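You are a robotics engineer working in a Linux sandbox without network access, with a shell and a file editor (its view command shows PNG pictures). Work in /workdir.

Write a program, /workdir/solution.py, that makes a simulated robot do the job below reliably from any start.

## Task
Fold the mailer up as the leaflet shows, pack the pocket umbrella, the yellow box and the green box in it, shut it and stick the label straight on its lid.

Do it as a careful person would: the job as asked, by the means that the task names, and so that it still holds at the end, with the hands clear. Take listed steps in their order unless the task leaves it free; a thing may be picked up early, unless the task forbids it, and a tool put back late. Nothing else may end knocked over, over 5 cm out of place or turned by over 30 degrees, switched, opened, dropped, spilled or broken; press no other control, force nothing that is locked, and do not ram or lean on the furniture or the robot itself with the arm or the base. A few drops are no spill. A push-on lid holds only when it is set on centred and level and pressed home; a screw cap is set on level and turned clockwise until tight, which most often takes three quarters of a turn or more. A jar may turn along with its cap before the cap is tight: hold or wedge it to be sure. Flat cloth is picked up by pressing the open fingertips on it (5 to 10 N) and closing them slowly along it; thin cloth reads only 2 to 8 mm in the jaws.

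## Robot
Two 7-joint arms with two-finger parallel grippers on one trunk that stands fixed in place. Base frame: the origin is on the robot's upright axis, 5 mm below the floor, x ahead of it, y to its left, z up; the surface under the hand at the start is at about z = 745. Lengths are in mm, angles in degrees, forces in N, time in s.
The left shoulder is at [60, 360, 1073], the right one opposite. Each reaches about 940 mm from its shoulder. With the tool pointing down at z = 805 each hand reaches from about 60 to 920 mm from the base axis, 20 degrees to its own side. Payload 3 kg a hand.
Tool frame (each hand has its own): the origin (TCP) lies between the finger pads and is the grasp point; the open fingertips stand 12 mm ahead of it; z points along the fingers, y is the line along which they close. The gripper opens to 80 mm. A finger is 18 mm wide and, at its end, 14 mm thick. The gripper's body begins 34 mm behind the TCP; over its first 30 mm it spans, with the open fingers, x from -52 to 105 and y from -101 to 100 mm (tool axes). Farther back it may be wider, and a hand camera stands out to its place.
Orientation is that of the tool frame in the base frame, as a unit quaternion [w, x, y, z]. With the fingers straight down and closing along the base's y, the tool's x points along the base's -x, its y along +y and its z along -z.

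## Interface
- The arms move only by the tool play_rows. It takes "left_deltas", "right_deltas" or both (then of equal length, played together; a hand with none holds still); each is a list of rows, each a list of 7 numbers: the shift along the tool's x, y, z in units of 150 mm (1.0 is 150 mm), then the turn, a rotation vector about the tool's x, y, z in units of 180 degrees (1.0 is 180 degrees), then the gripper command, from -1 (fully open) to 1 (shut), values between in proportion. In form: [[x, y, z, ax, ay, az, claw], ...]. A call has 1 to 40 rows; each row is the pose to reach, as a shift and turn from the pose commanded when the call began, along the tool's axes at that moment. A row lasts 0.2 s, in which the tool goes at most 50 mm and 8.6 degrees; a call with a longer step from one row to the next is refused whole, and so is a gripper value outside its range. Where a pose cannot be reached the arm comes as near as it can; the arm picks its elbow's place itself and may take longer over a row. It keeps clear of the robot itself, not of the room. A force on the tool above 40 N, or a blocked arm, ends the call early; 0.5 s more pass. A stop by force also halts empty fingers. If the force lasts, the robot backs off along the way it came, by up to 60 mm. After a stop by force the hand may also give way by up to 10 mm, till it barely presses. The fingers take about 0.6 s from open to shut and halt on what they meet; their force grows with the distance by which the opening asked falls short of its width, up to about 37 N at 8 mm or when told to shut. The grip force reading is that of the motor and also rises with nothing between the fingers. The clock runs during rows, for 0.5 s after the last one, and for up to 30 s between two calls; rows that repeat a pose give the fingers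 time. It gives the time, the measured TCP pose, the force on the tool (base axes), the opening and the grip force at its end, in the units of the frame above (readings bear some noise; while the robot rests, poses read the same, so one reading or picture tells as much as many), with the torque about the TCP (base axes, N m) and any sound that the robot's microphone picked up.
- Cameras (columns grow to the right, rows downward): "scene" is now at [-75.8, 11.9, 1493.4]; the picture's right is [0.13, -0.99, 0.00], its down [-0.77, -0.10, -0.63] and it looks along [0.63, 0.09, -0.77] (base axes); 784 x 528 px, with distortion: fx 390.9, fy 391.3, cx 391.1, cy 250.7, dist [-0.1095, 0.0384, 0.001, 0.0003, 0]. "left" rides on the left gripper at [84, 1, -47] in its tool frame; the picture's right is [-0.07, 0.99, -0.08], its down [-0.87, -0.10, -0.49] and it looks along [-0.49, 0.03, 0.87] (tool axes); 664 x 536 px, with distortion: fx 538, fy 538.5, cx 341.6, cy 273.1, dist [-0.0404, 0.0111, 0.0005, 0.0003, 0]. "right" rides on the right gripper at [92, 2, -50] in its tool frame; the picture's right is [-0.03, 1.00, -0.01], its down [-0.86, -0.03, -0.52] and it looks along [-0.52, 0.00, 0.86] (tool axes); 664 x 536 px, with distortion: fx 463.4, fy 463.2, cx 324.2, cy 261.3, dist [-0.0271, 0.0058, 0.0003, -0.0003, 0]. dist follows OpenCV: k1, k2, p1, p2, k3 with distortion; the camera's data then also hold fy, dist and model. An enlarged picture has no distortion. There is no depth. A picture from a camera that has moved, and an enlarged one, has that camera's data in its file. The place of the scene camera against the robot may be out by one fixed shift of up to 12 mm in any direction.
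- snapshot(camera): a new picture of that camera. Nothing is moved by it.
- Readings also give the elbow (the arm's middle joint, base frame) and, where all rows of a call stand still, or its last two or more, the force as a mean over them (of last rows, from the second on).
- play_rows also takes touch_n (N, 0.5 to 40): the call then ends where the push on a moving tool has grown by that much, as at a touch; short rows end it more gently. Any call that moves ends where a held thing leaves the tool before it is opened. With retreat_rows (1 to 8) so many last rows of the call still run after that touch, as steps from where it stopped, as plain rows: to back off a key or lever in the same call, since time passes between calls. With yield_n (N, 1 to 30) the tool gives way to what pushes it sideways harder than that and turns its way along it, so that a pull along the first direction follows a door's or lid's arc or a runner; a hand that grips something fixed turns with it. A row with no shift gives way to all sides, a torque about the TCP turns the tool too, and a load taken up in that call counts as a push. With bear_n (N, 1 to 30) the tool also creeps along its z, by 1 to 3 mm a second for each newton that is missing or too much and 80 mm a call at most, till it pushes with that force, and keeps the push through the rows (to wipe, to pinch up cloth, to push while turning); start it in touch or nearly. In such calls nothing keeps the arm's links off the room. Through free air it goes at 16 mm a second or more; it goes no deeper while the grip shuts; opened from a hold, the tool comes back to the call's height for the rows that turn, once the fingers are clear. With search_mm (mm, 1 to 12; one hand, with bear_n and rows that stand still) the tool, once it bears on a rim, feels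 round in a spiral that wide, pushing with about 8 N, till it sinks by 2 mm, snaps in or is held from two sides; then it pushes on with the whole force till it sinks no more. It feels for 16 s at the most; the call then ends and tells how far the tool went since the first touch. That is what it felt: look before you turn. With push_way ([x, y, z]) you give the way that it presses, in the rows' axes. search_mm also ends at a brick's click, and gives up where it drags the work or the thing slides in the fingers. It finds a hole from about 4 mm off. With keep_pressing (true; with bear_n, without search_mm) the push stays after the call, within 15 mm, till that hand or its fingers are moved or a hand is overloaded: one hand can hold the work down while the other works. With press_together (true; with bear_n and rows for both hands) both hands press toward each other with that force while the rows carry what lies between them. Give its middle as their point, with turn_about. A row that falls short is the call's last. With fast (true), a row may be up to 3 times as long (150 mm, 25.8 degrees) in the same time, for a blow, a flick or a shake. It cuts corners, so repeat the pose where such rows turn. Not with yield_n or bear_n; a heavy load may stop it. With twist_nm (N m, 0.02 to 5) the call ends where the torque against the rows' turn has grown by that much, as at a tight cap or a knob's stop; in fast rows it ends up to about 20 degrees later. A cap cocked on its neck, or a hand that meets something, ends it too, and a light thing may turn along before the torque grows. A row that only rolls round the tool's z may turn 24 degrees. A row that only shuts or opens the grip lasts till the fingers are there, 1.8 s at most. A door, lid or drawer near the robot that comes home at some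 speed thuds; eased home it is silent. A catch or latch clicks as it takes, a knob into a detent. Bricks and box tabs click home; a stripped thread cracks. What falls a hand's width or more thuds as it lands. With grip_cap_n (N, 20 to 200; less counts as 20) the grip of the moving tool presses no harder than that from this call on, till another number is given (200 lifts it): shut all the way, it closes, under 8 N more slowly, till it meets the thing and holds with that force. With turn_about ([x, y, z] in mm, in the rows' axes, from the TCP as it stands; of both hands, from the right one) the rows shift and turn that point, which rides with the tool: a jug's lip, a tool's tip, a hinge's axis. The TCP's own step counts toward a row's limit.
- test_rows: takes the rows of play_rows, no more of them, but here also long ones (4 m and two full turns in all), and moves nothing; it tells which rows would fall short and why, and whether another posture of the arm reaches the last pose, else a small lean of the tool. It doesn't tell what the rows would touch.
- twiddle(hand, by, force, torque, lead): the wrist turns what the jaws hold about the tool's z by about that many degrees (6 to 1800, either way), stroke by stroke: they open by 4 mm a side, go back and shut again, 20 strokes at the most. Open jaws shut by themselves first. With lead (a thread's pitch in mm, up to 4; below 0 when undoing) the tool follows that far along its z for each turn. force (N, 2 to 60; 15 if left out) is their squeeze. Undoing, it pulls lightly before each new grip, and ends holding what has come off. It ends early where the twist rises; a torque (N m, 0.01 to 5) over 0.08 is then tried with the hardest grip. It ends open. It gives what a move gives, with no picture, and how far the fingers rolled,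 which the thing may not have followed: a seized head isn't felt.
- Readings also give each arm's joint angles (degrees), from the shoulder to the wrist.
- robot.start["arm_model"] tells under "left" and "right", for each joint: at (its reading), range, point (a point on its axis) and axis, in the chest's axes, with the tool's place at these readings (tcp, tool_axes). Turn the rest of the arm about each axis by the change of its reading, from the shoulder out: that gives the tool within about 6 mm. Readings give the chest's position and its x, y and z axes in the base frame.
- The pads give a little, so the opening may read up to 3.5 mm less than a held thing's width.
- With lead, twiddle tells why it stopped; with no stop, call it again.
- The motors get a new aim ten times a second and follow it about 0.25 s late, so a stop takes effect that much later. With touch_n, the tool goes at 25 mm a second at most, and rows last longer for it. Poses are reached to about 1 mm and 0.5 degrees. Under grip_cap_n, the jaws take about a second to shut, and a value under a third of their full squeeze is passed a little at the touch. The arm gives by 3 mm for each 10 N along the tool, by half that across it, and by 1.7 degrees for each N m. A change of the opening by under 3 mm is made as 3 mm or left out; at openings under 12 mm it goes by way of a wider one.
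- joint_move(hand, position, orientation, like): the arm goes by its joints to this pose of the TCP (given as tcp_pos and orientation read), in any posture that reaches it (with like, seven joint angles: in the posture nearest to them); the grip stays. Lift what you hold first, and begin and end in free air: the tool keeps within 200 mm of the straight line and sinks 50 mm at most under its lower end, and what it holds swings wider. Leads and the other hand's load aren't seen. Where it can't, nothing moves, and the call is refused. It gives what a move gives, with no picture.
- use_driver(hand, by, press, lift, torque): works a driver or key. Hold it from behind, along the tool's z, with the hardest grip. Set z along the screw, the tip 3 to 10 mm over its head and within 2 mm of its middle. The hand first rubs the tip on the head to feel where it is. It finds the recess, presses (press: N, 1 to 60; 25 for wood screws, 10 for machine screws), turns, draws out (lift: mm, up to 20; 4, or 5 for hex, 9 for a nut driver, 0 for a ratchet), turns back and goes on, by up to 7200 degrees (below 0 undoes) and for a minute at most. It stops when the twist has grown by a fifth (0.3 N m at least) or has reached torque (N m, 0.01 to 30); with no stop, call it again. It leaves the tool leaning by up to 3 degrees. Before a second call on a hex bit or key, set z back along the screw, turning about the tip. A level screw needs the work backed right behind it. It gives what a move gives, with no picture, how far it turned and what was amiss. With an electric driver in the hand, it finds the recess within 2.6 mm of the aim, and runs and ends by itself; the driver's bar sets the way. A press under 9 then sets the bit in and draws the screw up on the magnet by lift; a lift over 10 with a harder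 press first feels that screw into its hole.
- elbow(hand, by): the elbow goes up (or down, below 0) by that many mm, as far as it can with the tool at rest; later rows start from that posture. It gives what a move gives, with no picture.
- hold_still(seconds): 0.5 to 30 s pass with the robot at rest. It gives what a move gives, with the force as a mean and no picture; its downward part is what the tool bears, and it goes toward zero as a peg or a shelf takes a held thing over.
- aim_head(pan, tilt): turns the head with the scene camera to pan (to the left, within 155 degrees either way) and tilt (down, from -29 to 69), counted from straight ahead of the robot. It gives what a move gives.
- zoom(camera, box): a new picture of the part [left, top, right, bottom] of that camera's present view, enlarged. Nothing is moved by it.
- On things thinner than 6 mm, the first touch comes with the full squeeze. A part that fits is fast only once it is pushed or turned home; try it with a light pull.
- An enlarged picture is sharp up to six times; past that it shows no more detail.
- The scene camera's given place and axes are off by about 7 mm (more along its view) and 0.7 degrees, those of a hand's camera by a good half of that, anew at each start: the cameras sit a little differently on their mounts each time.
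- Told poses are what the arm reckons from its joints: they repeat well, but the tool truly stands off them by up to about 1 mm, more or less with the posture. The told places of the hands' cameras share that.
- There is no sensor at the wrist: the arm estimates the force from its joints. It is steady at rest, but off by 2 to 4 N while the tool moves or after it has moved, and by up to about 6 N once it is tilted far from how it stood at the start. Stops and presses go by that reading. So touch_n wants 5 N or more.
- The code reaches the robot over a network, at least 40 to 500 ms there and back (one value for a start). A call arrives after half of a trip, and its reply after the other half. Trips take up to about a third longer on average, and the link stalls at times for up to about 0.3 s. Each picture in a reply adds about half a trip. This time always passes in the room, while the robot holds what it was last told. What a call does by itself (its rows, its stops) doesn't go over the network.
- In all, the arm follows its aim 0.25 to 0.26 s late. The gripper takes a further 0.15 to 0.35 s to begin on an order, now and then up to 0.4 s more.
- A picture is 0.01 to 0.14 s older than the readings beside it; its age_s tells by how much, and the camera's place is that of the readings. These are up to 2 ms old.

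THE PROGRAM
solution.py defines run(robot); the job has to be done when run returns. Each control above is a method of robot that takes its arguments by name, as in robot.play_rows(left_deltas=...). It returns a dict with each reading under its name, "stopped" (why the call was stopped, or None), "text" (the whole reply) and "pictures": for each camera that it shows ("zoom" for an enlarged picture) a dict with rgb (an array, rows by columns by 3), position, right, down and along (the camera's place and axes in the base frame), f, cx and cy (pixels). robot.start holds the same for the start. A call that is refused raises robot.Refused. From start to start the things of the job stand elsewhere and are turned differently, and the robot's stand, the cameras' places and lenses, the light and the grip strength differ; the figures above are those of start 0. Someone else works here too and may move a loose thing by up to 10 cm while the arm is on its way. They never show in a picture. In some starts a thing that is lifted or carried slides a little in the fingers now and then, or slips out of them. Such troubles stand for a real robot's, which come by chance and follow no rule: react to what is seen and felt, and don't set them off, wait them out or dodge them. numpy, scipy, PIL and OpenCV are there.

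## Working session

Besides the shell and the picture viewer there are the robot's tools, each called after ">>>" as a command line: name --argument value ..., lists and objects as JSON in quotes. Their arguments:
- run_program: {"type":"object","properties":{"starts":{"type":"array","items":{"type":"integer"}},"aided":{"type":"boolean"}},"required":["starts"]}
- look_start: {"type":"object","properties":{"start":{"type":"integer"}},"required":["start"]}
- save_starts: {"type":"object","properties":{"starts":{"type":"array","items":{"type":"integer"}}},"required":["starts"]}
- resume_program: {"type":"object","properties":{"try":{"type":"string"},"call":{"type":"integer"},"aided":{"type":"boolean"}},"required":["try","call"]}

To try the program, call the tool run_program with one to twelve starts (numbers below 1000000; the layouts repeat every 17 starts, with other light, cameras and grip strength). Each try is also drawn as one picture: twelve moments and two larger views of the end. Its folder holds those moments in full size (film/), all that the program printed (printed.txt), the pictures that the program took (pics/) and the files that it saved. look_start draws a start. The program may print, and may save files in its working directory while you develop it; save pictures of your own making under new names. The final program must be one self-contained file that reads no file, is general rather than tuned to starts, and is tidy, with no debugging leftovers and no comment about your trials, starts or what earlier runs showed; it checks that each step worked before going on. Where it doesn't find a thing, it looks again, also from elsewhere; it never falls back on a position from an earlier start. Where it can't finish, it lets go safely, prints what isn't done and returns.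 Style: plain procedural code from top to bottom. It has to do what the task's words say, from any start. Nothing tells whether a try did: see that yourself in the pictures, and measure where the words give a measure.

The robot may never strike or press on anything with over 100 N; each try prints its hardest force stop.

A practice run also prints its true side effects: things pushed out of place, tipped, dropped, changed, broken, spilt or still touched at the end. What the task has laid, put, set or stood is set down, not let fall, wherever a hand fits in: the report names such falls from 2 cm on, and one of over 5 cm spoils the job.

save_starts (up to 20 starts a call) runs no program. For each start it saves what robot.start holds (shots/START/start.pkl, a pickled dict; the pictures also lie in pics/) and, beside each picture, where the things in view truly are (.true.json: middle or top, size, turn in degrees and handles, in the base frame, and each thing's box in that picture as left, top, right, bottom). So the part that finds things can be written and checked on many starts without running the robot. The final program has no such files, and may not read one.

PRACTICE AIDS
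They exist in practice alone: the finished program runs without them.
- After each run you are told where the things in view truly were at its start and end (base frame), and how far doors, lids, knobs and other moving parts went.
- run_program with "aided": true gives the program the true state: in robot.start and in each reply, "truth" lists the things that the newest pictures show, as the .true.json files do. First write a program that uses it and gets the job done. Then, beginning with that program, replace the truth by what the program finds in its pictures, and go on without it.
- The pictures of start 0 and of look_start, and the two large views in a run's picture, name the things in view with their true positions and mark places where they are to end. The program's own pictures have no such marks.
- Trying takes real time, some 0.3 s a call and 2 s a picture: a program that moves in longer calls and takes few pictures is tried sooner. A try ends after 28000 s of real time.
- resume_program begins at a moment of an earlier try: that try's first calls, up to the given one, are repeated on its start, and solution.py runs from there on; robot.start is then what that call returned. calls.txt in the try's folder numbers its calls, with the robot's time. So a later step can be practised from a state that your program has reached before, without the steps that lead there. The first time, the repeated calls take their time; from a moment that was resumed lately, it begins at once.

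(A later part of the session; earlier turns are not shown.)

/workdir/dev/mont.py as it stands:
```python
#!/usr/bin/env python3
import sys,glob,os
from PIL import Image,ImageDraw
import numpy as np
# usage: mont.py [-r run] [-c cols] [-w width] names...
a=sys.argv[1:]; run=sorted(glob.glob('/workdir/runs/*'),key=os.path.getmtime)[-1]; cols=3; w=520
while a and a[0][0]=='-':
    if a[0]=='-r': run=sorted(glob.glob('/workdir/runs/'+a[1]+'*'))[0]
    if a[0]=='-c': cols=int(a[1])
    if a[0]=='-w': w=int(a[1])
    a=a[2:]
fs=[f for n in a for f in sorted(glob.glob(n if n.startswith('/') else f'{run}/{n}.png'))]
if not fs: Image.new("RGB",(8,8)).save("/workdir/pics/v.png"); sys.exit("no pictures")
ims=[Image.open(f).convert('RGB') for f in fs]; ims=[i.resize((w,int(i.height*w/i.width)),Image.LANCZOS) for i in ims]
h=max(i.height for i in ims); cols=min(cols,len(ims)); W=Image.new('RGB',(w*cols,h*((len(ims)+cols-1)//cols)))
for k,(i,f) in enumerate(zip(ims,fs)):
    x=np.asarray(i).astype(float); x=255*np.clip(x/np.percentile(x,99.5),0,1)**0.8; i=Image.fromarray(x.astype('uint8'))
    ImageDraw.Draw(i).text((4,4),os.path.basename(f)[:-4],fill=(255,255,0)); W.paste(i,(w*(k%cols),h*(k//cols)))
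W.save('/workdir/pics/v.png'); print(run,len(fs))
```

>>> run_program --starts '[0,1]' --aided true

```text
start 0: the program ran to its end; ended at 339 s after 155 calls; force stops 1, the hardest at 47 N; side effects: um box left inner is still touched; um box right front ear is still touched; picture: runs/090_start0/film.png
truly, at the start (base frame, mm): mailer middle [448.0, 7.0, 746.0], turned -98.0 degrees; pocket umbrella middle [624.0, 366.0, 758.0], turned 28.0 degrees; mailer inside top [452.0, 7.0, 748.0], turned -98.0 degrees; yellow box middle [503.0, -313.0, 757.0], turned -140.0 degrees; green box middle [476.0, 403.0, 757.0], turned 157.0 degrees; label middle [656.0, -280.0, 820.0], turned -130.0 degrees; mailer right back ear middle [520.0, -131.0, 746.0], turned to 0.0 degrees (shut 90.0, open 0.0); label feeder middle [685.0, -305.0, 782.0], turned -130.0 degrees; mailer right lid wing middle [612.0, -129.0, 746.0], turned to 0.0 degrees (shut 90.0, open 0.0); mailer right inner wall middle [422.0, -188.0, 746.0], turned to 0.0 degrees (shut 90.0, open 0.0); mailer right wall top middle [426.0, -156.0, 746.0], turned to 0.0 degrees (shut 90.0, open 0.0); mailer right outer wall middle [430.0, -124.0, 746.0], turned to 0.0 degrees (shut 90.0, open 0.0); mailer left inner wall middle [474.0, 202.0, 746.0], turned to 0.0 degrees (shut 90.0, open 0.0); mailer left wall top middle [469.0, 171.0, 746.0], turned to 0.0 degrees (shut 90.0, open 0.0); mailer left outer wall middle [465.0, 139.0, 746.0], turned to 0.0 degrees (shut 90.0, open 0.0); mailer back wall middle [538.0, -5.0, 746.0], turned to -0.0 degrees (shut 90.0, open 0.0)
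truly, at the end (base frame, mm): mailer middle [534.0, 62.0, 746.0], turned -91.0 degrees; pocket umbrella middle [643.0, 406.0, 758.0], turned 28.0 degrees; mailer inside top [538.0, 62.0, 748.0], turned -91.0 degrees; yellow box middle [499.0, -422.0, 757.0], turned -140.0 degrees; green box middle [496.0, 498.0, 757.0], turned 156.0 degrees; label middle [656.0, -280.0, 820.0], turned -130.0 degrees; mailer left wall top middle [535.0, 161.0, 806.0], turned to 68.1 degrees (shut 90.0, open 0.0); mailer right front ear middle [496.0, -34.0, 776.0], turned to 97.0 degrees (shut 90.0, open 0.0); mailer left inner wall middle [535.0, 130.0, 813.0], turned to 10.0 degrees (shut 90.0, open 0.0); mailer left front ear middle [499.0, 162.0, 776.0], turned to 90.5 degrees (shut 90.0, open 0.0); mailer left outer wall middle [535.0, 165.0, 776.0], turned to 90.5 degrees (shut 90.0, open 0.0); mailer right outer wall middle [532.0, -71.0, 747.0], turned to 0.5 degrees (shut 90.0, open 0.0); mailer right wall top middle [531.0, -103.0, 747.0], turned to 1.1 degrees (shut 90.0, open 0.0); mailer right inner wall middle [531.0, -135.0, 748.0], turned to 0.3 degrees (shut 90.0, open 0.0); mailer front wall middle [470.0, 63.0, 775.0], turned to 86.5 degrees (shut 90.0, open 0.0); mailer back wall middle [612.0, 61.0, 770.0], turned to 53.3 degrees (shut 90.0, open 0.0)
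truly, parts that move: mailer right back ear turns from 90 (shut) to 0 (open) degrees: 0 at the start, 0 to 151.4 on the way, 77.2 at the end; mailer right lid wing turns from 90 (shut) to 0 (open) degrees: 0 at the start, 0 to 0.6 on the way, 0.6 at the end; mailer right inner wall turns from 90 (shut) to 0 (open) degrees: 0 at the start, 0 to 0.3 on the way, 0.3 at the end; mailer right wall top turns from 90 (shut) to 0 (open) degrees: 0 at the start, 0 to 4.1 on the way, 1.1 at the end; mailer right outer wall turns from 90 (shut) to 0 (open) degrees: 0 at the start, 0 to 2.4 on the way, 0.5 at the end; mailer left inner wall turns from 90 (shut) to 0 (open) degrees: 0 at the start, 0 to 10.6 on the way, 10 at the end; mailer left wall top turns from 90 (shut) to 0 (open) degrees: 0 at the start, 0 to 68.1 on the way, 68.1 at the end; mailer left outer wall turns from 90 (shut) to 0 (open) degrees: 0 at the start, 0 to 91.1 on the way, 90.5 at the end

start 1: the program ran to its end; ended at 313 s after 129 calls; force stops 1, the hardest at 46 N; side effects: um box left inner is still touched; um box right front ear is still touched; picture: runs/090_start1/film.png
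truly, at the start (base frame, mm): mailer middle [443.0, -82.0, 743.0], turned -105.0 degrees; pocket umbrella middle [644.0, 210.0, 754.0], turned -65.0 degrees; mailer inside top [447.0, -83.0, 744.0], turned -105.0 degrees; yellow box middle [668.0, 362.0, 752.0], turned -12.0 degrees; green box middle [361.0, -380.0, 753.0], turned -114.0 degrees; label middle [652.0, -321.0, 816.0], turned -101.0 degrees; mailer right back ear middle [496.0, -228.0, 743.0], turned to 0.0 degrees (shut 90.0, open 0.0); mailer right lid wing middle [588.0, -239.0, 743.0], turned to 0.0 degrees (shut 90.0, open 0.0); mailer right inner wall middle [391.0, -271.0, 743.0], turned to 0.0 degrees (shut 90.0, open 0.0); label feeder middle [689.0, -328.0, 779.0], turned -101.0 degrees; mailer right wall top middle [400.0, -241.0, 743.0], turned to 0.0 degrees (shut 90.0, open 0.0); mailer right outer wall middle [408.0, -210.0, 743.0], turned to 0.0 degrees (shut 90.0, open 0.0); mailer left inner wall middle [495.0, 108.0, 743.0], turned to 0.0 degrees (shut 90.0, open 0.0); mailer left wall top middle [487.0, 77.0, 743.0], turned to 0.0 degrees (shut 90.0, open 0.0); mailer left outer wall middle [478.0, 46.0, 743.0], turned to 0.0 degrees (shut 90.0, open 0.0); mailer left back ear middle [563.0, 17.0, 743.0], turned to 0.0 degrees (shut 90.0, open 0.0)
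truly, at the end (base frame, mm): mailer middle [525.0, 23.0, 743.0], turned -92.0 degrees; pocket umbrella middle [807.0, 373.0, 754.0], turned -65.0 degrees; mailer inside top [529.0, 23.0, 744.0], turned -92.0 degrees; yellow box middle [668.0, 362.0, 752.0], turned -12.0 degrees; green box middle [361.0, -380.0, 753.0], turned -114.0 degrees; label middle [652.0, -321.0, 816.0], turned -101.0 degrees; mailer left wall top middle [529.0, 122.0, 802.0], turned to 70.4 degrees (shut 90.0, open 0.0); mailer right front ear middle [483.0, -67.0, 773.0], turned to 105.9 degrees (shut 90.0, open 0.0); mailer left outer wall middle [529.0, 126.0, 772.0], turned to 91.2 degrees (shut 90.0, open 0.0); mailer left inner wall middle [528.0, 91.0, 809.0], turned to 6.1 degrees (shut 90.0, open 0.0); mailer left front ear middle [492.0, 120.0, 773.0], turned to 101.0 degrees (shut 90.0, open 0.0); mailer right outer wall middle [519.0, -109.0, 743.0], turned to 0.6 degrees (shut 90.0, open 0.0); mailer right wall top middle [518.0, -141.0, 743.0], turned to 1.1 degrees (shut 90.0, open 0.0); mailer left back ear middle [589.0, 108.0, 779.0], turned to 118.0 degrees (shut 90.0, open 0.0); mailer right inner wall middle [517.0, -173.0, 745.0], turned to 0.8 degrees (shut 90.0, open 0.0); mailer front wall middle [461.0, 26.0, 771.0], turned to 84.8 degrees (shut 90.0, open 0.0)
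truly, parts that move: mailer right back ear turns from 90 (shut) to 0 (open) degrees: 0 at the start, 0 to 152.9 on the way, 78 at the end; mailer right lid wing turns from 90 (shut) to 0 (open) degrees: 0 at the start, 0 to 0.3 on the way, 0.3 at the end; mailer right inner wall turns from 90 (shut) to 0 (open) degrees: 0 at the start, 0 to 0.8 on the way, 0.8 at the end; mailer right wall top turns from 90 (shut) to 0 (open) degrees: 0 at the start, 0 to 3.5 on the way, 1.1 at the end; mailer right outer wall turns from 90 (shut) to 0 (open) degrees: 0 at the start, 0 to 2.4 on the way, 0.6 at the end; mailer left inner wall turns from 90 (shut) to 0 (open) degrees: 0 at the start, 0 to 8.4 on the way, 6.1 at the end; mailer left wall top turns from 90 (shut) to 0 (open) degrees: 0 at the start, 0 to 70.4 on the way, 70.4 at the end; mailer left outer wall turns from 90 (shut) to 0 (open) degrees: 0 at the start, 0 to 91.3 on the way, 91.2 at the end
```

```bash
cd /workdir; dev/lg; python3 dev/mont.py -c 3 -w 520 '[0-9]*'
```

```text
/workdir/runs/090_start0
#32 cal [449.   7. -98.] 0 err [0.  1.2 0.4 0.1]
[41 survey] #45 green  err [ 3.6 -0.9] -0.8 [ 0.4 -0.3 -2.9]
#69 pocket err [ 3.6 -3.4] -0.5 [-5.6 -5.9 -0.3]
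[77 clear_room] #82 blank [449.   7. -98.] 0.83 err [0.2 1.4 0.4 0.1]
#94 blank [451.  66. -97.] 0.92 err [ 0.4  2.   0.4 -0.6]
[94 turn_blank] [109 raise_walls] #146 pic 03straddle b=46.9 beL=79.8 H1L=28.4 beR=77.2 ('at', [0, 1, 0], 0)
 #154 roll_side l e[33.5 30.4] F[-2 -2  3] g50.3[ 27  20  -5 135  67  29 -40] stopped in row 11 (left hand): force at 47 N (the  
EXC Trouble('the left arm stopped: stopped in row 11 (left hand): the force on the tool passed its limit at 47 N (the readings are from after the stop); the commanded pose is now the measured one') [('run', 1550), ('steps', 1547), ('fold_left_side', 1178), ('roll_side', 1132), ('move', 197)]
#155 pic 04exc f=86.5 beL=116.4 H3L=10.0 H2L=68.1 beR=77.2 ('at', [5, 5, -1], 0)
/workdir/runs/090_start1
#30 cal [ 444.  -82. -106.] 0 err [-0.3  1.   0.9 -0.5]
[39 survey] #43 pocket err [ 1.3 -2.5] 0.0 [-2.3 -6.2 -0.4]
[53 clear_room] #57 blank [ 444.  -82. -106.] 0.86 err [-0.3  1.2  0.9 -0.5]
#69 blank [455.  67. -99.] 0.78 err [-0.   1.1  0.9 -0.1]
[69 turn_blank] [83 raise_walls] #120 pic 02straddle beL=79.4 H1L=29.5 beR=78.0 feR=91.7 ('at', [3, 0, 0], 1)
 #128 roll_side l e[33.2 26.9] F[0 1 6] g50.8[ 31  21  -5 135  64  25 -32] stopped in row 12 (left hand): force at 46 N (the  
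EXC Trouble('the left arm stopped: stopped in row 12 (left hand): the force on the tool passed its limit at 46 N (the readings are from after the stop); the commanded pose is now the measured one') [('run', 1550), ('steps', 1547), ('fold_left_side', 1178), ('roll_side', 1132), ('move', 197)]
#129 pic 03exc f=84.8 beL=118.0 feL=101.0 H3L=6.0 H1L=91.2 H2L=70.4 feR=105.9 ('at', [12, 2, -2], 0)
/workdir/runs/090_start0 6
```

View /workdir/pics/v.png

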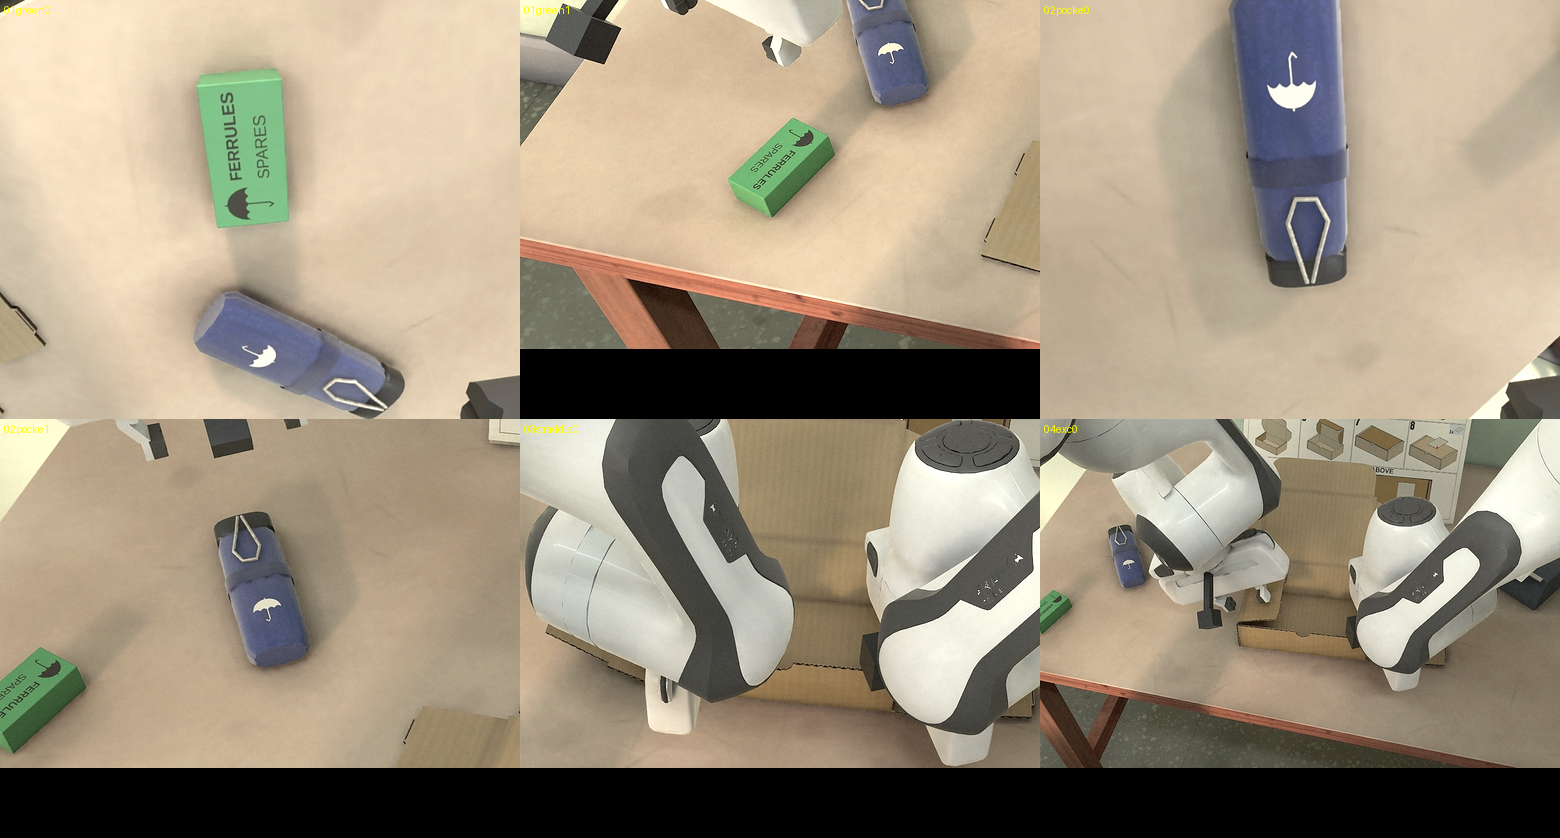

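```bash
cd /workdir; ls runs/090_start0 runs/090_start0/film; G='pic' W=170 dev/lg 085 | head -40;  G='pic' W=170 dev/lg 087 | head -40; sed -n 95,150p runs/090_start0/calls.txt | cut -c1-130
```

```text
runs/090_start0:
01green0.png
01green0.view
01green1.png
01green1.view
02pocke0.png
02pocke0.view
02pocke1.png
02pocke1.view
03straddle0.png
03straddle0.view
04exc0.png
04exc0.view
calls.txt
clear_room.state
film
film.png
log.txt
pics
printed.txt
raise_walls.state
solution.py
survey.state
turn_blank.state

runs/090_start0/film:
00_0s.png
01_21s.png
02_51s.png
03_73s.png
04_83s.png
05_105s.png
06_126s.png
07_150s.png
08_184s.png
09_231s.png
10_292s.png
11_339s.png
/workdir/runs/085_start0
#147 pic 04ramp b=9.0 f=2.4 ('at', [1, 1, 1], 9)
#157 pic 05slid b=50.5 f=87.6 ('at', [1, 3, 0], 1)
#171 pic 06ears f=87.6 beL=82.4 feL=83.2 H1L=33.5 ('at', [0, 3, 0], 1)
#188 pic 07ears f=85.8 beL=82.3 feL=83.1 H1L=32.8 feR=81.1 ('at', [0, 0, 0], 2)
#191 pic 08straddle f=87.5 beL=82.3 feL=83.1 H1L=32.7 beR=84.7 feR=80.2 ('at', [0, 0, 0], 1)
#198 pic 09roll beL=92.2 feL=92.4 H3L=7.9 H1L=90.5 H2L=51.8 beR=85.5 feR=82.0 ('at', [2, 1, 0], 0)
#200 pic 10roll beL=89.8 feL=89.8 H3L=45.3 H1L=90.3 H2L=98.8 beR=85.7 feR=82.4 ('at', [2, 1, 0], 0)
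#202 pic 11roll beL=89.4 feL=89.4 H3L=62.9 H1L=89.0 H2L=97.5 beR=82.9 feR=80.5 ('at', [0, 1, 0], 0)
#204 pic 12shut beL=89.4 feL=89.4 H3L=67.3 H1L=89.0 H2L=94.3 beR=78.0 feR=77.6 ('at', [-3, 1, 0], 0)
#206 pic 13rock beL=89.4 feL=89.5 H3L=78.8 H1L=88.8 H2L=86.3 beR=74.3 feR=77.4 ('at', [-3, 1, 0], 0)
#208 pic 14rock beL=92.0 feL=90.0 H3L=85.2 H1L=90.4 H2L=80.5 beR=72.7 feR=77.1 ('at', [-3, 2, 0], 0)
#210 pic 15rock beL=89.6 feL=89.5 H3L=102.7 H1L=89.4 H2L=71.3 beR=72.1 feR=76.9 ('at', [-3, 2, 0], 0)
#212 pic 16rock beL=90.0 feL=90.0 H3L=110.2 H1L=90.4 H2L=69.9 beR=72.0 feR=77.3 ('at', [-2, 2, -1], 0)
#214 pic 17lock beL=89.6 feL=89.6 H3L=99.5 H1L=90.0 H2L=80.9 beR=70.5 feR=77.4 ('at', [-2, 1, -1], 0)
#218 pic 18lock beL=90.0 feL=90.0 H3L=91.1 H1L=90.4 H2L=89.3 beR=70.5 feR=78.9 ('at', [1, 2, 0], 0)
#235 pic 19roll f=88.3 feL=89.5 H3L=90.9 H1L=89.5 H2L=88.4 beR=86.8 feR=86.1 H3R=-4.4 H1R=19.8 H2R=130.0 ('at', [-6, 2, 1], 0)
#237 pic 20roll f=88.0 feL=89.5 H3L=90.9 H1L=89.5 H2L=88.4 beR=102.2 feR=102.2 H3R=7.2 H1R=6.4 H2R=151.9 ('at', [1, 1, 0], 0)
#239 pic 21roll f=87.9 feL=89.5 H3L=90.9 H1L=89.5 H2L=88.4 beR=99.5 feR=99.5 H3R=6.7 H1R=3.8 H2R=152.6 ('at', [1, 1, 0], 0)
#241 pic 22shut f=87.5 feL=89.5 H3L=90.9 H1L=89.5 H2L=88.4 beR=95.8 feR=95.5 H3R=11.1 H2R=150.3 ('at', [1, 1, 0], 0)
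#243 pic 23lock f=89.7 feL=89.5 H3L=90.9 H1L=89.5 H2L=88.4 beR=98.2 feR=98.1 H3R=11.1 H2R=151.7 ('at', [1, 1, 0], 0)
#247 pic 24lock f=88.4 feL=89.5 H3L=90.9 H1L=89.5 H2L=88.4 beR=103.3 feR=102.6 H3R=11.2 H2R=157.0 ('at', [1, 1, 0], 0)
#250 pic 25shut f=87.2 feL=89.5 H3L=90.9 H1L=89.5 H2L=88.4 beR=99.2 feR=98.8 H3R=13.4 H1R=-4.4 H2R=154.6 ('at', [4, 1, 0], 1)
#252 pic 26lock f=87.9 feL=89.5 H3L=90.9 H1L=89.5 H2L=88.4 beR=101.7 feR=101.2 H3R=15.5 H2R=152.2 ('at', [4, 1, 0], 0)
#256 pic 27lock f=88.2 feL=89.5 H3L=90.9 H1L=89.5 H2L=88.4 beR=104.0 feR=102.9 H3R=13.2 H2R=155.8 ('at', [2, 1, 0], 0)
#258 pic 28exc f=87.8 feL=89.5 H3L=90.9 H1L=89.5 H2L=88.4 beR=101.4 feR=101.2 H3R=13.1 H1R=-3.1 H2R=156.4 ('at', [3, 1, 0], 1)
/workdir/runs/085_start11
#74 pic 02exc  ('at', [-2, -1, 0], 0)
/workdir/runs/085_start2
#105 pic 03ramp b=8.2 f=2.1 ('at', [1, 3, 0], 8)
#115 pic 04slid b=49.0 f=89.5 ('at', [-1, -1, 0], 0)
#129 pic 05ears f=89.0 beL=83.3 feL=83.5 H1L=33.0 ('at', [0, 0, 0], 0)
#144 pic 06ears f=87.3 beL=83.2 feL=80.4 H1L=30.3 feR=83.0 ('at', [0, 2, 0], 0)
#147 pic 07straddle f=87.7 beL=83.2 feL=80.5 H1L=29.3 feR=83.6 ('at', [0, 1, 0], 0)
#154 pic 08roll beL=92.7 feL=93.3 H3L=7.8 H1L=90.6 H2L=50.9 feR=85.8 ('at', [2, 3, 0], 0)
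#156 pic 09roll f=87.3 beL=89.6 feL=89.6 H3L=46.9 H1L=89.9 H2L=95.8 feR=86.1 ('at', [2, 3, 0], 0)
#158 pic 10roll f=87.5 beL=89.4 feL=89.4 H3L=65.3 H1L=89.0 H2L=95.7 feR=85.5 ('at', [1, 2, 0], 0)
#160 pic 11shut f=87.6 beL=89.4 feL=89.5 H3L=71.8 H1L=88.9 H2L=91.1 feR=82.1 ('at', [-2, 3, 0], 0)
#162 pic 12rock f=87.6 beL=89.4 feL=89.4 H3L=81.6 H1L=88.8 H2L=84.4 feR=82.0 ('at', [-2, 3, 0], 0)
#164 pic 13rock f=87.6 beL=90.0 feL=90.0 H3L=87.0 H1L=90.4 H2L=79.3 feR=81.9 ('at', [-2, 3, 0], 0)
/workdir/runs/087_start0
[88 turn_blank] [105 raise_walls] #137 pic 03straddle beL=83.3 H1L=29.2 beR=79.3 ('at', [0, -1, 0], 1)
#145 pic 04exc f=83.4 beL=85.2 feL=82.2 H3L=20.3 H1L=41.8 H2L=85.5 beR=79.3 ('at', [16, -2, -1], 0)
/workdir/runs/087_start11
#154 pic 01exc b=47.8 f=88.0 beL=142.3 ('at', [1, 1, 0], 1)
95 179.5 s play_rows
96 180.8 s hold_still
97 182.0 s play_rows
98 184.2 s play_rows
99 185.4 s play_rows
100 190.1 s play_rows
101 194.3 s play_rows
102 198.1 s play_rows
103 199.6 s play_rows
104 200.8 s play_rows
105 202.8 s play_rows
106 206.2 s play_rows
107 209.2 s play_rows
108 215.3 s play_rows
109 217.7 s play_rows
110 220.3 s play_rows
111 222.8 s joint_move
112 225.8 s play_rows
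113 227.6 s play_rows
114 230.8 s play_rows
115 235.1 s play_rows
116 238.5 s play_rows
117 243.6 s play_rows
118 245.6 s play_rows
119 247.7 s joint_move
120 250.3 s play_rows
121 252.1 s play_rows
122 254.2 s play_rows
123 256.0 s play_rows
124 260.4 s play_rows
125 262.2 s play_rows
126 264.8 s joint_move
127 267.2 s play_rows
128 269.0 s play_rows
129 270.6 s play_rows
130 271.9 s play_rows
131 273.3 s play_rows
132 275.7 s play_rows
133 279.4 s joint_move
134 282.5 s play_rows
135 284.3 s play_rows
136 287.5 s play_rows
137 292.4 s play_rows
138 296.2 s play_rows
139 301.2 s play_rows
140 303.3 s play_rows
141 304.7 s play_rows
142 306.8 s joint_move
143 310.6 s play_rows
144 316.2 s play_rows
145 316.5 s snapshot
146 317.0 s zoom
147 318.6 s play_rows
148 320.2 s play_rows
149 322.7 s play_rows
150 325.9 s joint_move
```

View /workdir/runs/090_start0/film.png

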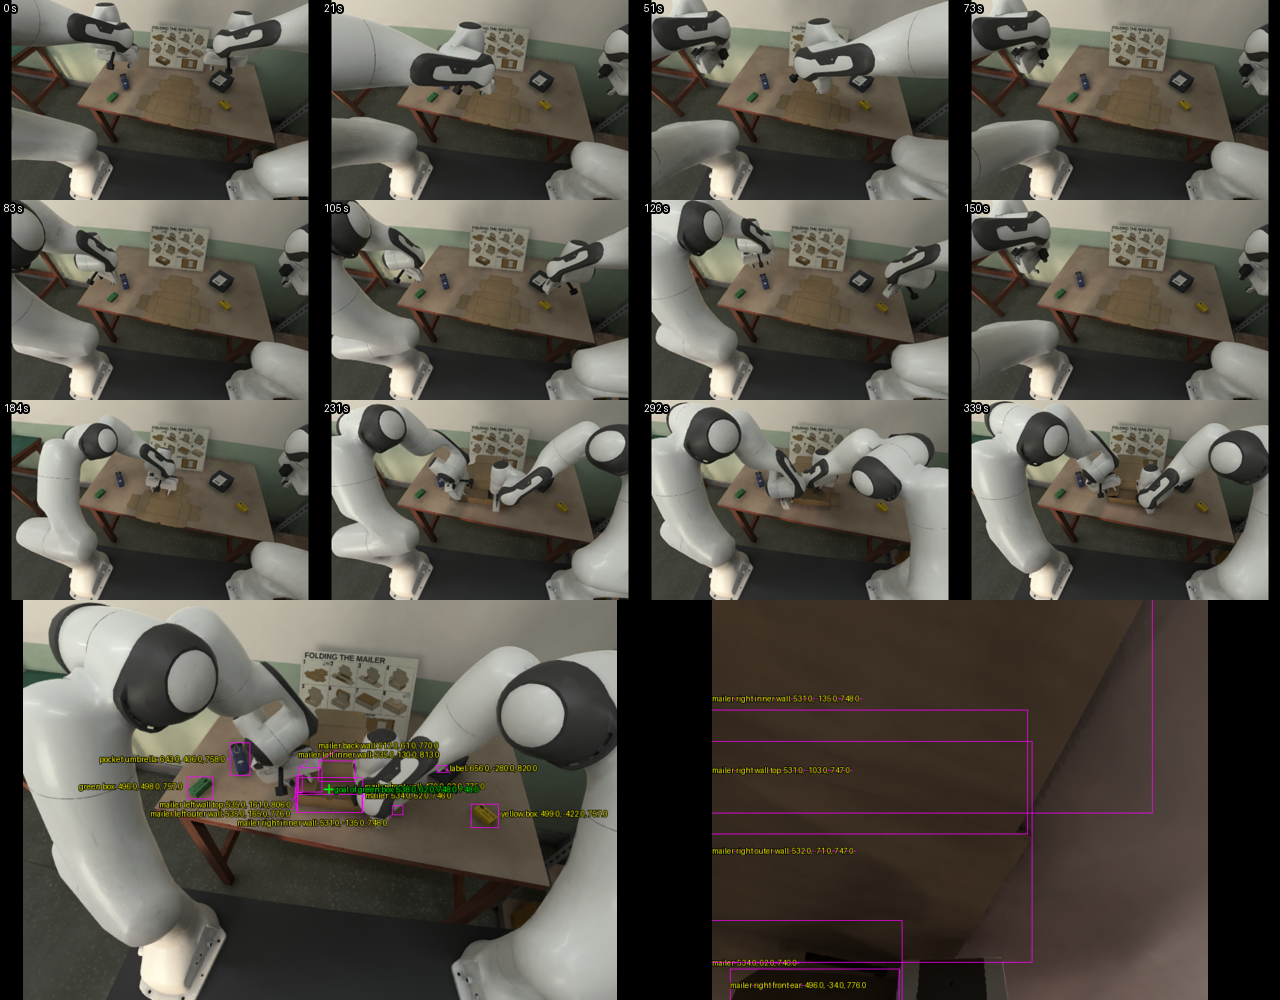

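```bash
cd /workdir; cat dev/geo.py | cut -c1-260 | head -70; cat src/22_mailer.py; diff <(sed -n '/^BACK_EAR/,/^def tilt_up/p' runs/085_start0/solution.py) <(sed -n '/^BACK_EAR/,/^def tilt_up/p' solution.py)
```

```text
# offline kinematics, collision model and drawing
import numpy as np, pickle, cv2
from PIL import Image
from scipy.spatial import ConvexHull
from scipy.spatial.transform import Rotation as Rot
X,Y,Z=np.eye(3)
def unit(v): v=np.asarray(v,float); return v/np.linalg.norm(v)
def rot(axis,deg): return Rot.from_rotvec(unit(axis)*np.radians(deg)).as_matrix()
def pose(p,R=None):
    T=np.eye(4); T[:3,3]=p
    if R is not None: T[:3,:3]=R
    return T
def axes(z,x):
    z=unit(z); x=np.asarray(x,float); x=unit(x-z*(x@z)); return np.column_stack([x,np.cross(z,x),z])
def tip(R,p,y,x=0,z=12): return pose(np.asarray(p,float)-R@[x,y,z],R)
def sin(a): return np.sin(np.radians(a))
def cos(a): return np.cos(np.radians(a))
def up(T,d): return pose([0,0,d])@T
def ap(T,P): return np.asarray(P,float)@T[:3,:3].T+T[:3,3]
def about(p,axis,deg): R=rot(axis,deg); return pose(np.asarray(p,float)-R@p,R)
def between(A,B,s):
    rv=Rot.from_matrix(A[:3,:3].T@B[:3,:3]).as_rotvec()
    return pose(A[:3,3]*(1-s)+B[:3,3]*s,A[:3,:3]@Rot.from_rotvec(rv*s).as_matrix())
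inv=np.linalg.inv
DOWN=axes([0,0,-1],[-1,0,0])
AM=pickle.load(open('/workdir/shots/0/start.pkl','rb'))['arm_model']
def rod(a,t):
    K=np.array([[0,-a[2],a[1]],[a[2],0,-a[0]],[-a[1],a[0],0]]); return np.eye(3)+np.sin(t)*K+(1-np.cos(t))*K@K
def fk(h,q):
    m=AM[h]; R=np.eye(3); t=np.array([0,0,1073.]); P=[];A=[]
    for i in range(7):
        p=np.array(m['point'][i]); a=np.array(m['axis'][i]); P.append(R@p+t); A.append(R@a)
        Q=rod(a,np.radians(q[i]-m['at'][i])); t=t+R@(p-Q@p); R=R@Q
    return pose(R@m['tcp']+t,R@np.array(m['tool_axes']).T),np.array(P),np.array(A)
QREF=np.array([10,10,0,120,0,50,-45.])
def ik(h,T,q0=None,n=60,pull=0.0):
    lo,hi=np.array(AM[h]['range']).T; q=np.array(AM[h]['at'] if q0 is None else q0,float)
    for k in range(n):
        F,P,A=fk(h,q); e=np.r_[(T[:3,3]-F[:3,3])/300,Rot.from_matrix(T[:3,:3]@F[:3,:3].T).as_rotvec()]
        if np.linalg.norm(e)<1e-3 and k: break
        J=np.vstack([np.cross(A,F[:3,3]-P).T/300,A.T]); w=np.ones(7)
        for _ in range(2):
            Jw=J*w; dq=w*(Jw.T@np.linalg.solve(Jw@Jw.T+1e-3*np.eye(6),e))
            w=np.where(((q>=hi-1)&(dq>0))|((q<=lo+1)&(dq<0)),0,w)
            if w.all(): break
        dq=np.degrees(dq); q=np.clip(q+dq*min(1,15/max(1e-9,np.abs(dq).max())),lo+1,hi-1)
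    return q,np.linalg.norm(e)*300
def follow(h,Ts,q=None):
    q=np.array(AM[h]['at'] if q is None else q,float); out=[]
    for T in Ts:
        A=fk(h,q)[0]; n=int(max(np.linalg.norm(A[:3,3]-T[:3,3])/60,np.degrees(Rot.from_matrix(A[:3,:3].T@T[:3,:3]).magnitude())/12))+1
        for j in range(n): q,e=ik(h,between(A,T,(j+1)/n),q,25)
        out.append((q,e))
    return out
def margin(h,q):
    lo,hi=np.array(AM[h]['range']).T; return np.minimum(q-lo,hi-q).min()
def box(x,y,z): return [(a,b,c) for a in x for b in y for c in z]
def cyl(r,z0,z1): return [(r*cos(a),r*sin(a),z) for a in range(0,360,30) for z in (z0,z1)]
class Body:
    def __init__(s,name,pts,step=6):
        pts=np.array(pts,float); H=ConvexHull(pts); s.name=name; s.eq=np.unique(np.round(H.equations,5),axis=0); s.v=pts[H.vertices]; s.tri=pts[H.simplices]; s.n=H.equations[:,:3]
        S=[]
        for a,b,c in s.tri:
            k=int(max(np.linalg.norm(a-b),np.linalg.norm(a-c),np.linalg.norm(b-c))/step)+1
            S+=[a+(b-a)*i/k+(c-a)*j/k for i in range(k+1) for j in range(k+1-i)]
        S=np.array(S); _,ix=np.unique(np.round(S/(step*.7)),axis=0,return_index=True); s.s=np.vstack([s.v,S[ix]])
        s.c=s.v.mean(0); s.r=np.linalg.norm(s.v-s.c,axis=1).max()
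    def sd(s,P): return (P@s.eq[:,:3].T+s.eq[:,3]).max(1)
FINGER=Body('finger',box((-8,8),(0,12.5),(12,))+box((-9,9),(0,14),(9,))+box((-10.5,10.5),(0,26),(-22,-34)),3)
PARTS=[Body('body',box((-16,16),(-95,95),(-34,))+box((-19,19),(-101,101),(-42,))+box((-24,24),(-101,101),(-103,))+box((-32,32),(-30,30),(-90,-103))),


# ---------------------------------------------------------------- seeing the mailer
# The mailer's frame: u to the right, v toward the lid, w up, from the table under the bottom panel's middle.

CARD, HALF_DEPTH, HALF_WIDTH, WALL, LID, WING_HINGE = 3.0, 61.6, 103.3, 58.0, 119.4, 91.7
BLANK_MIDDLE = np.array([0, 45, 0])


def rectangle(left, right, near, far):
    return np.array([(left, near), (right, near), (right, far), (left, far)], float)


def list_panels():
    """Each panel's parent, a point and the axis of its crease, and its outline in the flat blank."""
    flap = [(87.5, 239), (87.5, 269.5), (84.5, 280.5), (76.5, 288), (66, 291)]
    ear = [(100, 65), (157.7, 65), (157.7, 101.5), (133, 115.5), (100, 117.5)]
    wing = [(92, 123), (100, 123), (111, 128.5), (119, 136), (126.5, 146), (134.5, 159), (141, 172), (141, 215), (92, 233)]
    panels = {"bottom": ("table", (0, 0), X, rectangle(-HALF_WIDTH, HALF_WIDTH, -HALF_DEPTH, HALF_DEPTH)),
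              "front wall": ("bottom", (0, -HALF_DEPTH), -X, rectangle(-100, 100, -119.8, -HALF_DEPTH)),
              "back wall": ("bottom", (0, HALF_DEPTH), X, rectangle(-100, 100, HALF_DEPTH, 119.6)),
              "lid": ("back wall", (0, 119.6), X, rectangle(-93, 93, 119.6, 239)),
              "flap": ("lid", (0, 239), X, np.array(flap + [(-u, v) for u, v in flap[::-1]]))}
    for hand, side in SIDE.items():
        for name, parent, crease, outline in (
                ("front ear", "front wall", 100, [(u, -v) for u, v in ear[::-1]]), ("back ear", "back wall", 100, ear),
                ("wing", "lid", WING_HINGE, wing), ("outer wall", "bottom", HALF_WIDTH, rectangle(HALF_WIDTH, 161.5, -63.3, 63.3)),
                ("wall top", hand + " outer wall", 161.3, rectangle(161.3, 168, -59.5, 59.5)),
                ("inner wall", hand + " wall top", 168, [(168, -59.5), (224.5, -56.3), (224.5, 56.3), (168, 59.5)])):
            panels[f"{hand} {name}"] = parent, (side * crease, 0), -side * Y, (np.array(outline) * [side, 1])[::side]
    return panels


PANELS = list_panels()
TRAY = {name: 90 if name.startswith(HANDS) else 88 for name in PANELS if "wall" in name or "ear" in name}
SHUT = {**TRAY, "lid": 92, "flap": 90, "left wing": 90, "right wing": 90}
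RIMS = {name: along_outline(panel[3], 5, 1.5) for name, panel in PANELS.items()}


def panel_frames(frame, folds):
    """The frames of the panels' middle planes."""
    frames = {"table": frame @ pose(CARD / 2 * Z)}
    for name, (parent, crease, axis, _) in PANELS.items():
        frames[name] = frames[parent] @ about([*crease, 0], axis, folds[name]) if name in folds else frames[parent]
    return frames


def rims(view, frames):
    """Points on all panels' edges, and the directions in which the camera sees past them."""
    points = np.vstack([carry(frames[name], rim[0]) for name, rim in RIMS.items()])
    normals = np.vstack([rim[1] @ frames[name][:3, :3].T for name, rim in RIMS.items()])
    faces = np.vstack([np.tile(frames[name][:3, 2], (len(rim[0]), 1)) for name, rim in RIMS.items()])
    outward = np.cross(np.cross(faces, normals), points - view["pose"][:3, 3])
    outward *= (np.copysign(1, np.sum(outward * normals, 1)) / norm(outward, axis=1))[:, None]
    return points + faces * np.copysign(CARD / 2, np.sum(outward * faces, 1))[:, None], outward


def on_silhouette(view, frames):
    covered = np.zeros(view["tone"].shape[:2], np.uint8)
    for name, (*_, outline) in PANELS.items():
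        corners = project(view, carry(frames[name], np.c_[outline, np.zeros(len(outline))]))
        cv2.fillPoly(covered, [np.round(corners).astype(np.int32)], 1)
    points, outward = rims(view, frames)
    hidden, seen = sample(view, covered, points + outward * [[[4]], [[7]]])
    return seen.all(0) & ~hidden.any(0)


def mailer_edges(view, frames, reach):
    """Which rim points show against the background, at which pixels, and how many should."""
    expected = np.flatnonzero(on_silhouette(view, frames))
    if len(expected) < 10:
        raise Trouble("the mailer is out of view")
    points, outward = rims(view, frames)
    pixels, falls = find_edges(view, warmth(view), points[expected], outward[expected], reach)
    return expected[falls > 0.04], pixels[falls > 0.04], len(expected)


def rim_misfit(view, frames, edges):
    points, outward = rims(view, frames)
    return misfit(view, points[edges[0]], outward[edges[0]], edges[1])


def fit_mailer(views, frame, freedom, folds={}, loose=(), reaches=(14, 8, 4, 3)):
    """Fits the mailer's pose, within a freedom in mm and degrees, and its loose folds.

    Also gives the share of the silhouette that then fits."""
    def unpack(numbers):
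        return frame @ nudge(numbers[:6] * freedom), {**folds, **{name: folds.get(name, 0) + 20 * change
                                                                  for name, change in zip(loose, numbers[6:])}}

    def errors(numbers):
        frames = panel_frames(*unpack(numbers))
        return np.concatenate([rim_misfit(view, frames, found) for view, found in zip(views, edges)])

    numbers = np.zeros(6 + len(loose))
    for reach in reaches:
        edges = [mailer_edges(view, panel_frames(*unpack(numbers)), reach) for view in views]
        numbers = least_squares(lambda trial: np.r_[errors(trial), trial], numbers, loss="cauchy", f_scale=reach / 4,
                                max_nfev=15).x
    return *unpack(numbers), np.sum(abs(errors(numbers)) < 1.5) / sum(found[2] for found in edges)


def from_above(view, image, frame, xs, ys):
    return sample(view, image, carry(frame, np.stack(np.broadcast_arrays(xs[:, None], ys, 0), -1)))


def search_blank(view, height):
    """The flat blank's rough pose: where its outline agrees best with the picture's edges."""
    xs, ys = np.arange(100, 1100, 4.0), np.arange(-700, 700, 4.0)
    image, seen = from_above(view, warmth(view), pose(height * Z), xs, ys)
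    slope = np.stack(np.gradient(blurred(image, 1.2)), -1) * seen[..., None]
    slope /= np.hypot(norm(slope, axis=2), 0.02)[..., None]
    found = []
    for turn in range(0, 360, 4):
        shape = np.zeros((135, 135), np.float32)
        for *_, outline in PANELS.values():
            cells = (outline - BLANK_MIDDLE[:2]) @ rot(Z, turn)[:2, :2].T / 4 + 67
            cv2.fillPoly(shape, [np.round(cells[:, ::-1]).astype(np.int32)], 1)
        _, score, _, (column, row) = cv2.minMaxLoc(cv2.matchTemplate(slope, np.stack(np.gradient(shape), -1), cv2.TM_CCORR))
        found.append((score, xs[row + 67], ys[column + 67], height, turn))
    return flat_pose(*max(found)[1:]) @ pose(-BLANK_MIDDLE)


def fit_cameras(views, frame, height_doubt):
    """Fits the cameras' mounts and the flat blank's pose to several views of it."""
    edges = [mailer_edges(view, panel_frames(fit_mailer([view], frame, [15, 15, 15, 1, 1, 3], reaches=(25, 14, 8, 4))[0], {}), 3)
             for view in views]
    doubt = {"scene": [10, 10, 14, 0.7, 0.7, 0.7], "left": [4, 4, 4, 0.4, 0.4, 0.4], "right": [4, 4, 4, 0.4, 0.4, 0.4]}

    def unpack(numbers):
        mounts = {camera: nudge(part * doubt[camera]) for camera, part in zip(doubt, numbers[4:].reshape(3, 6))}
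        return frame @ flat_pose(*numbers[:4] * [30, 30, height_doubt, 3]), mounts

    def errors(numbers):
        blank, mounts = unpack(numbers)
        return np.concatenate([rim_misfit(dict(view, pose=view["told"] @ mounts[view["camera"]]), panel_frames(blank, {}), found)
                               for view, found in zip(views, edges)] + [numbers / 4] * 64)

    frame, state["mount"] = unpack(least_squares(errors, np.zeros(22), loss="soft_l1", max_nfev=30).x)
    return frame
8a9
>     ready(hand, 220)
```

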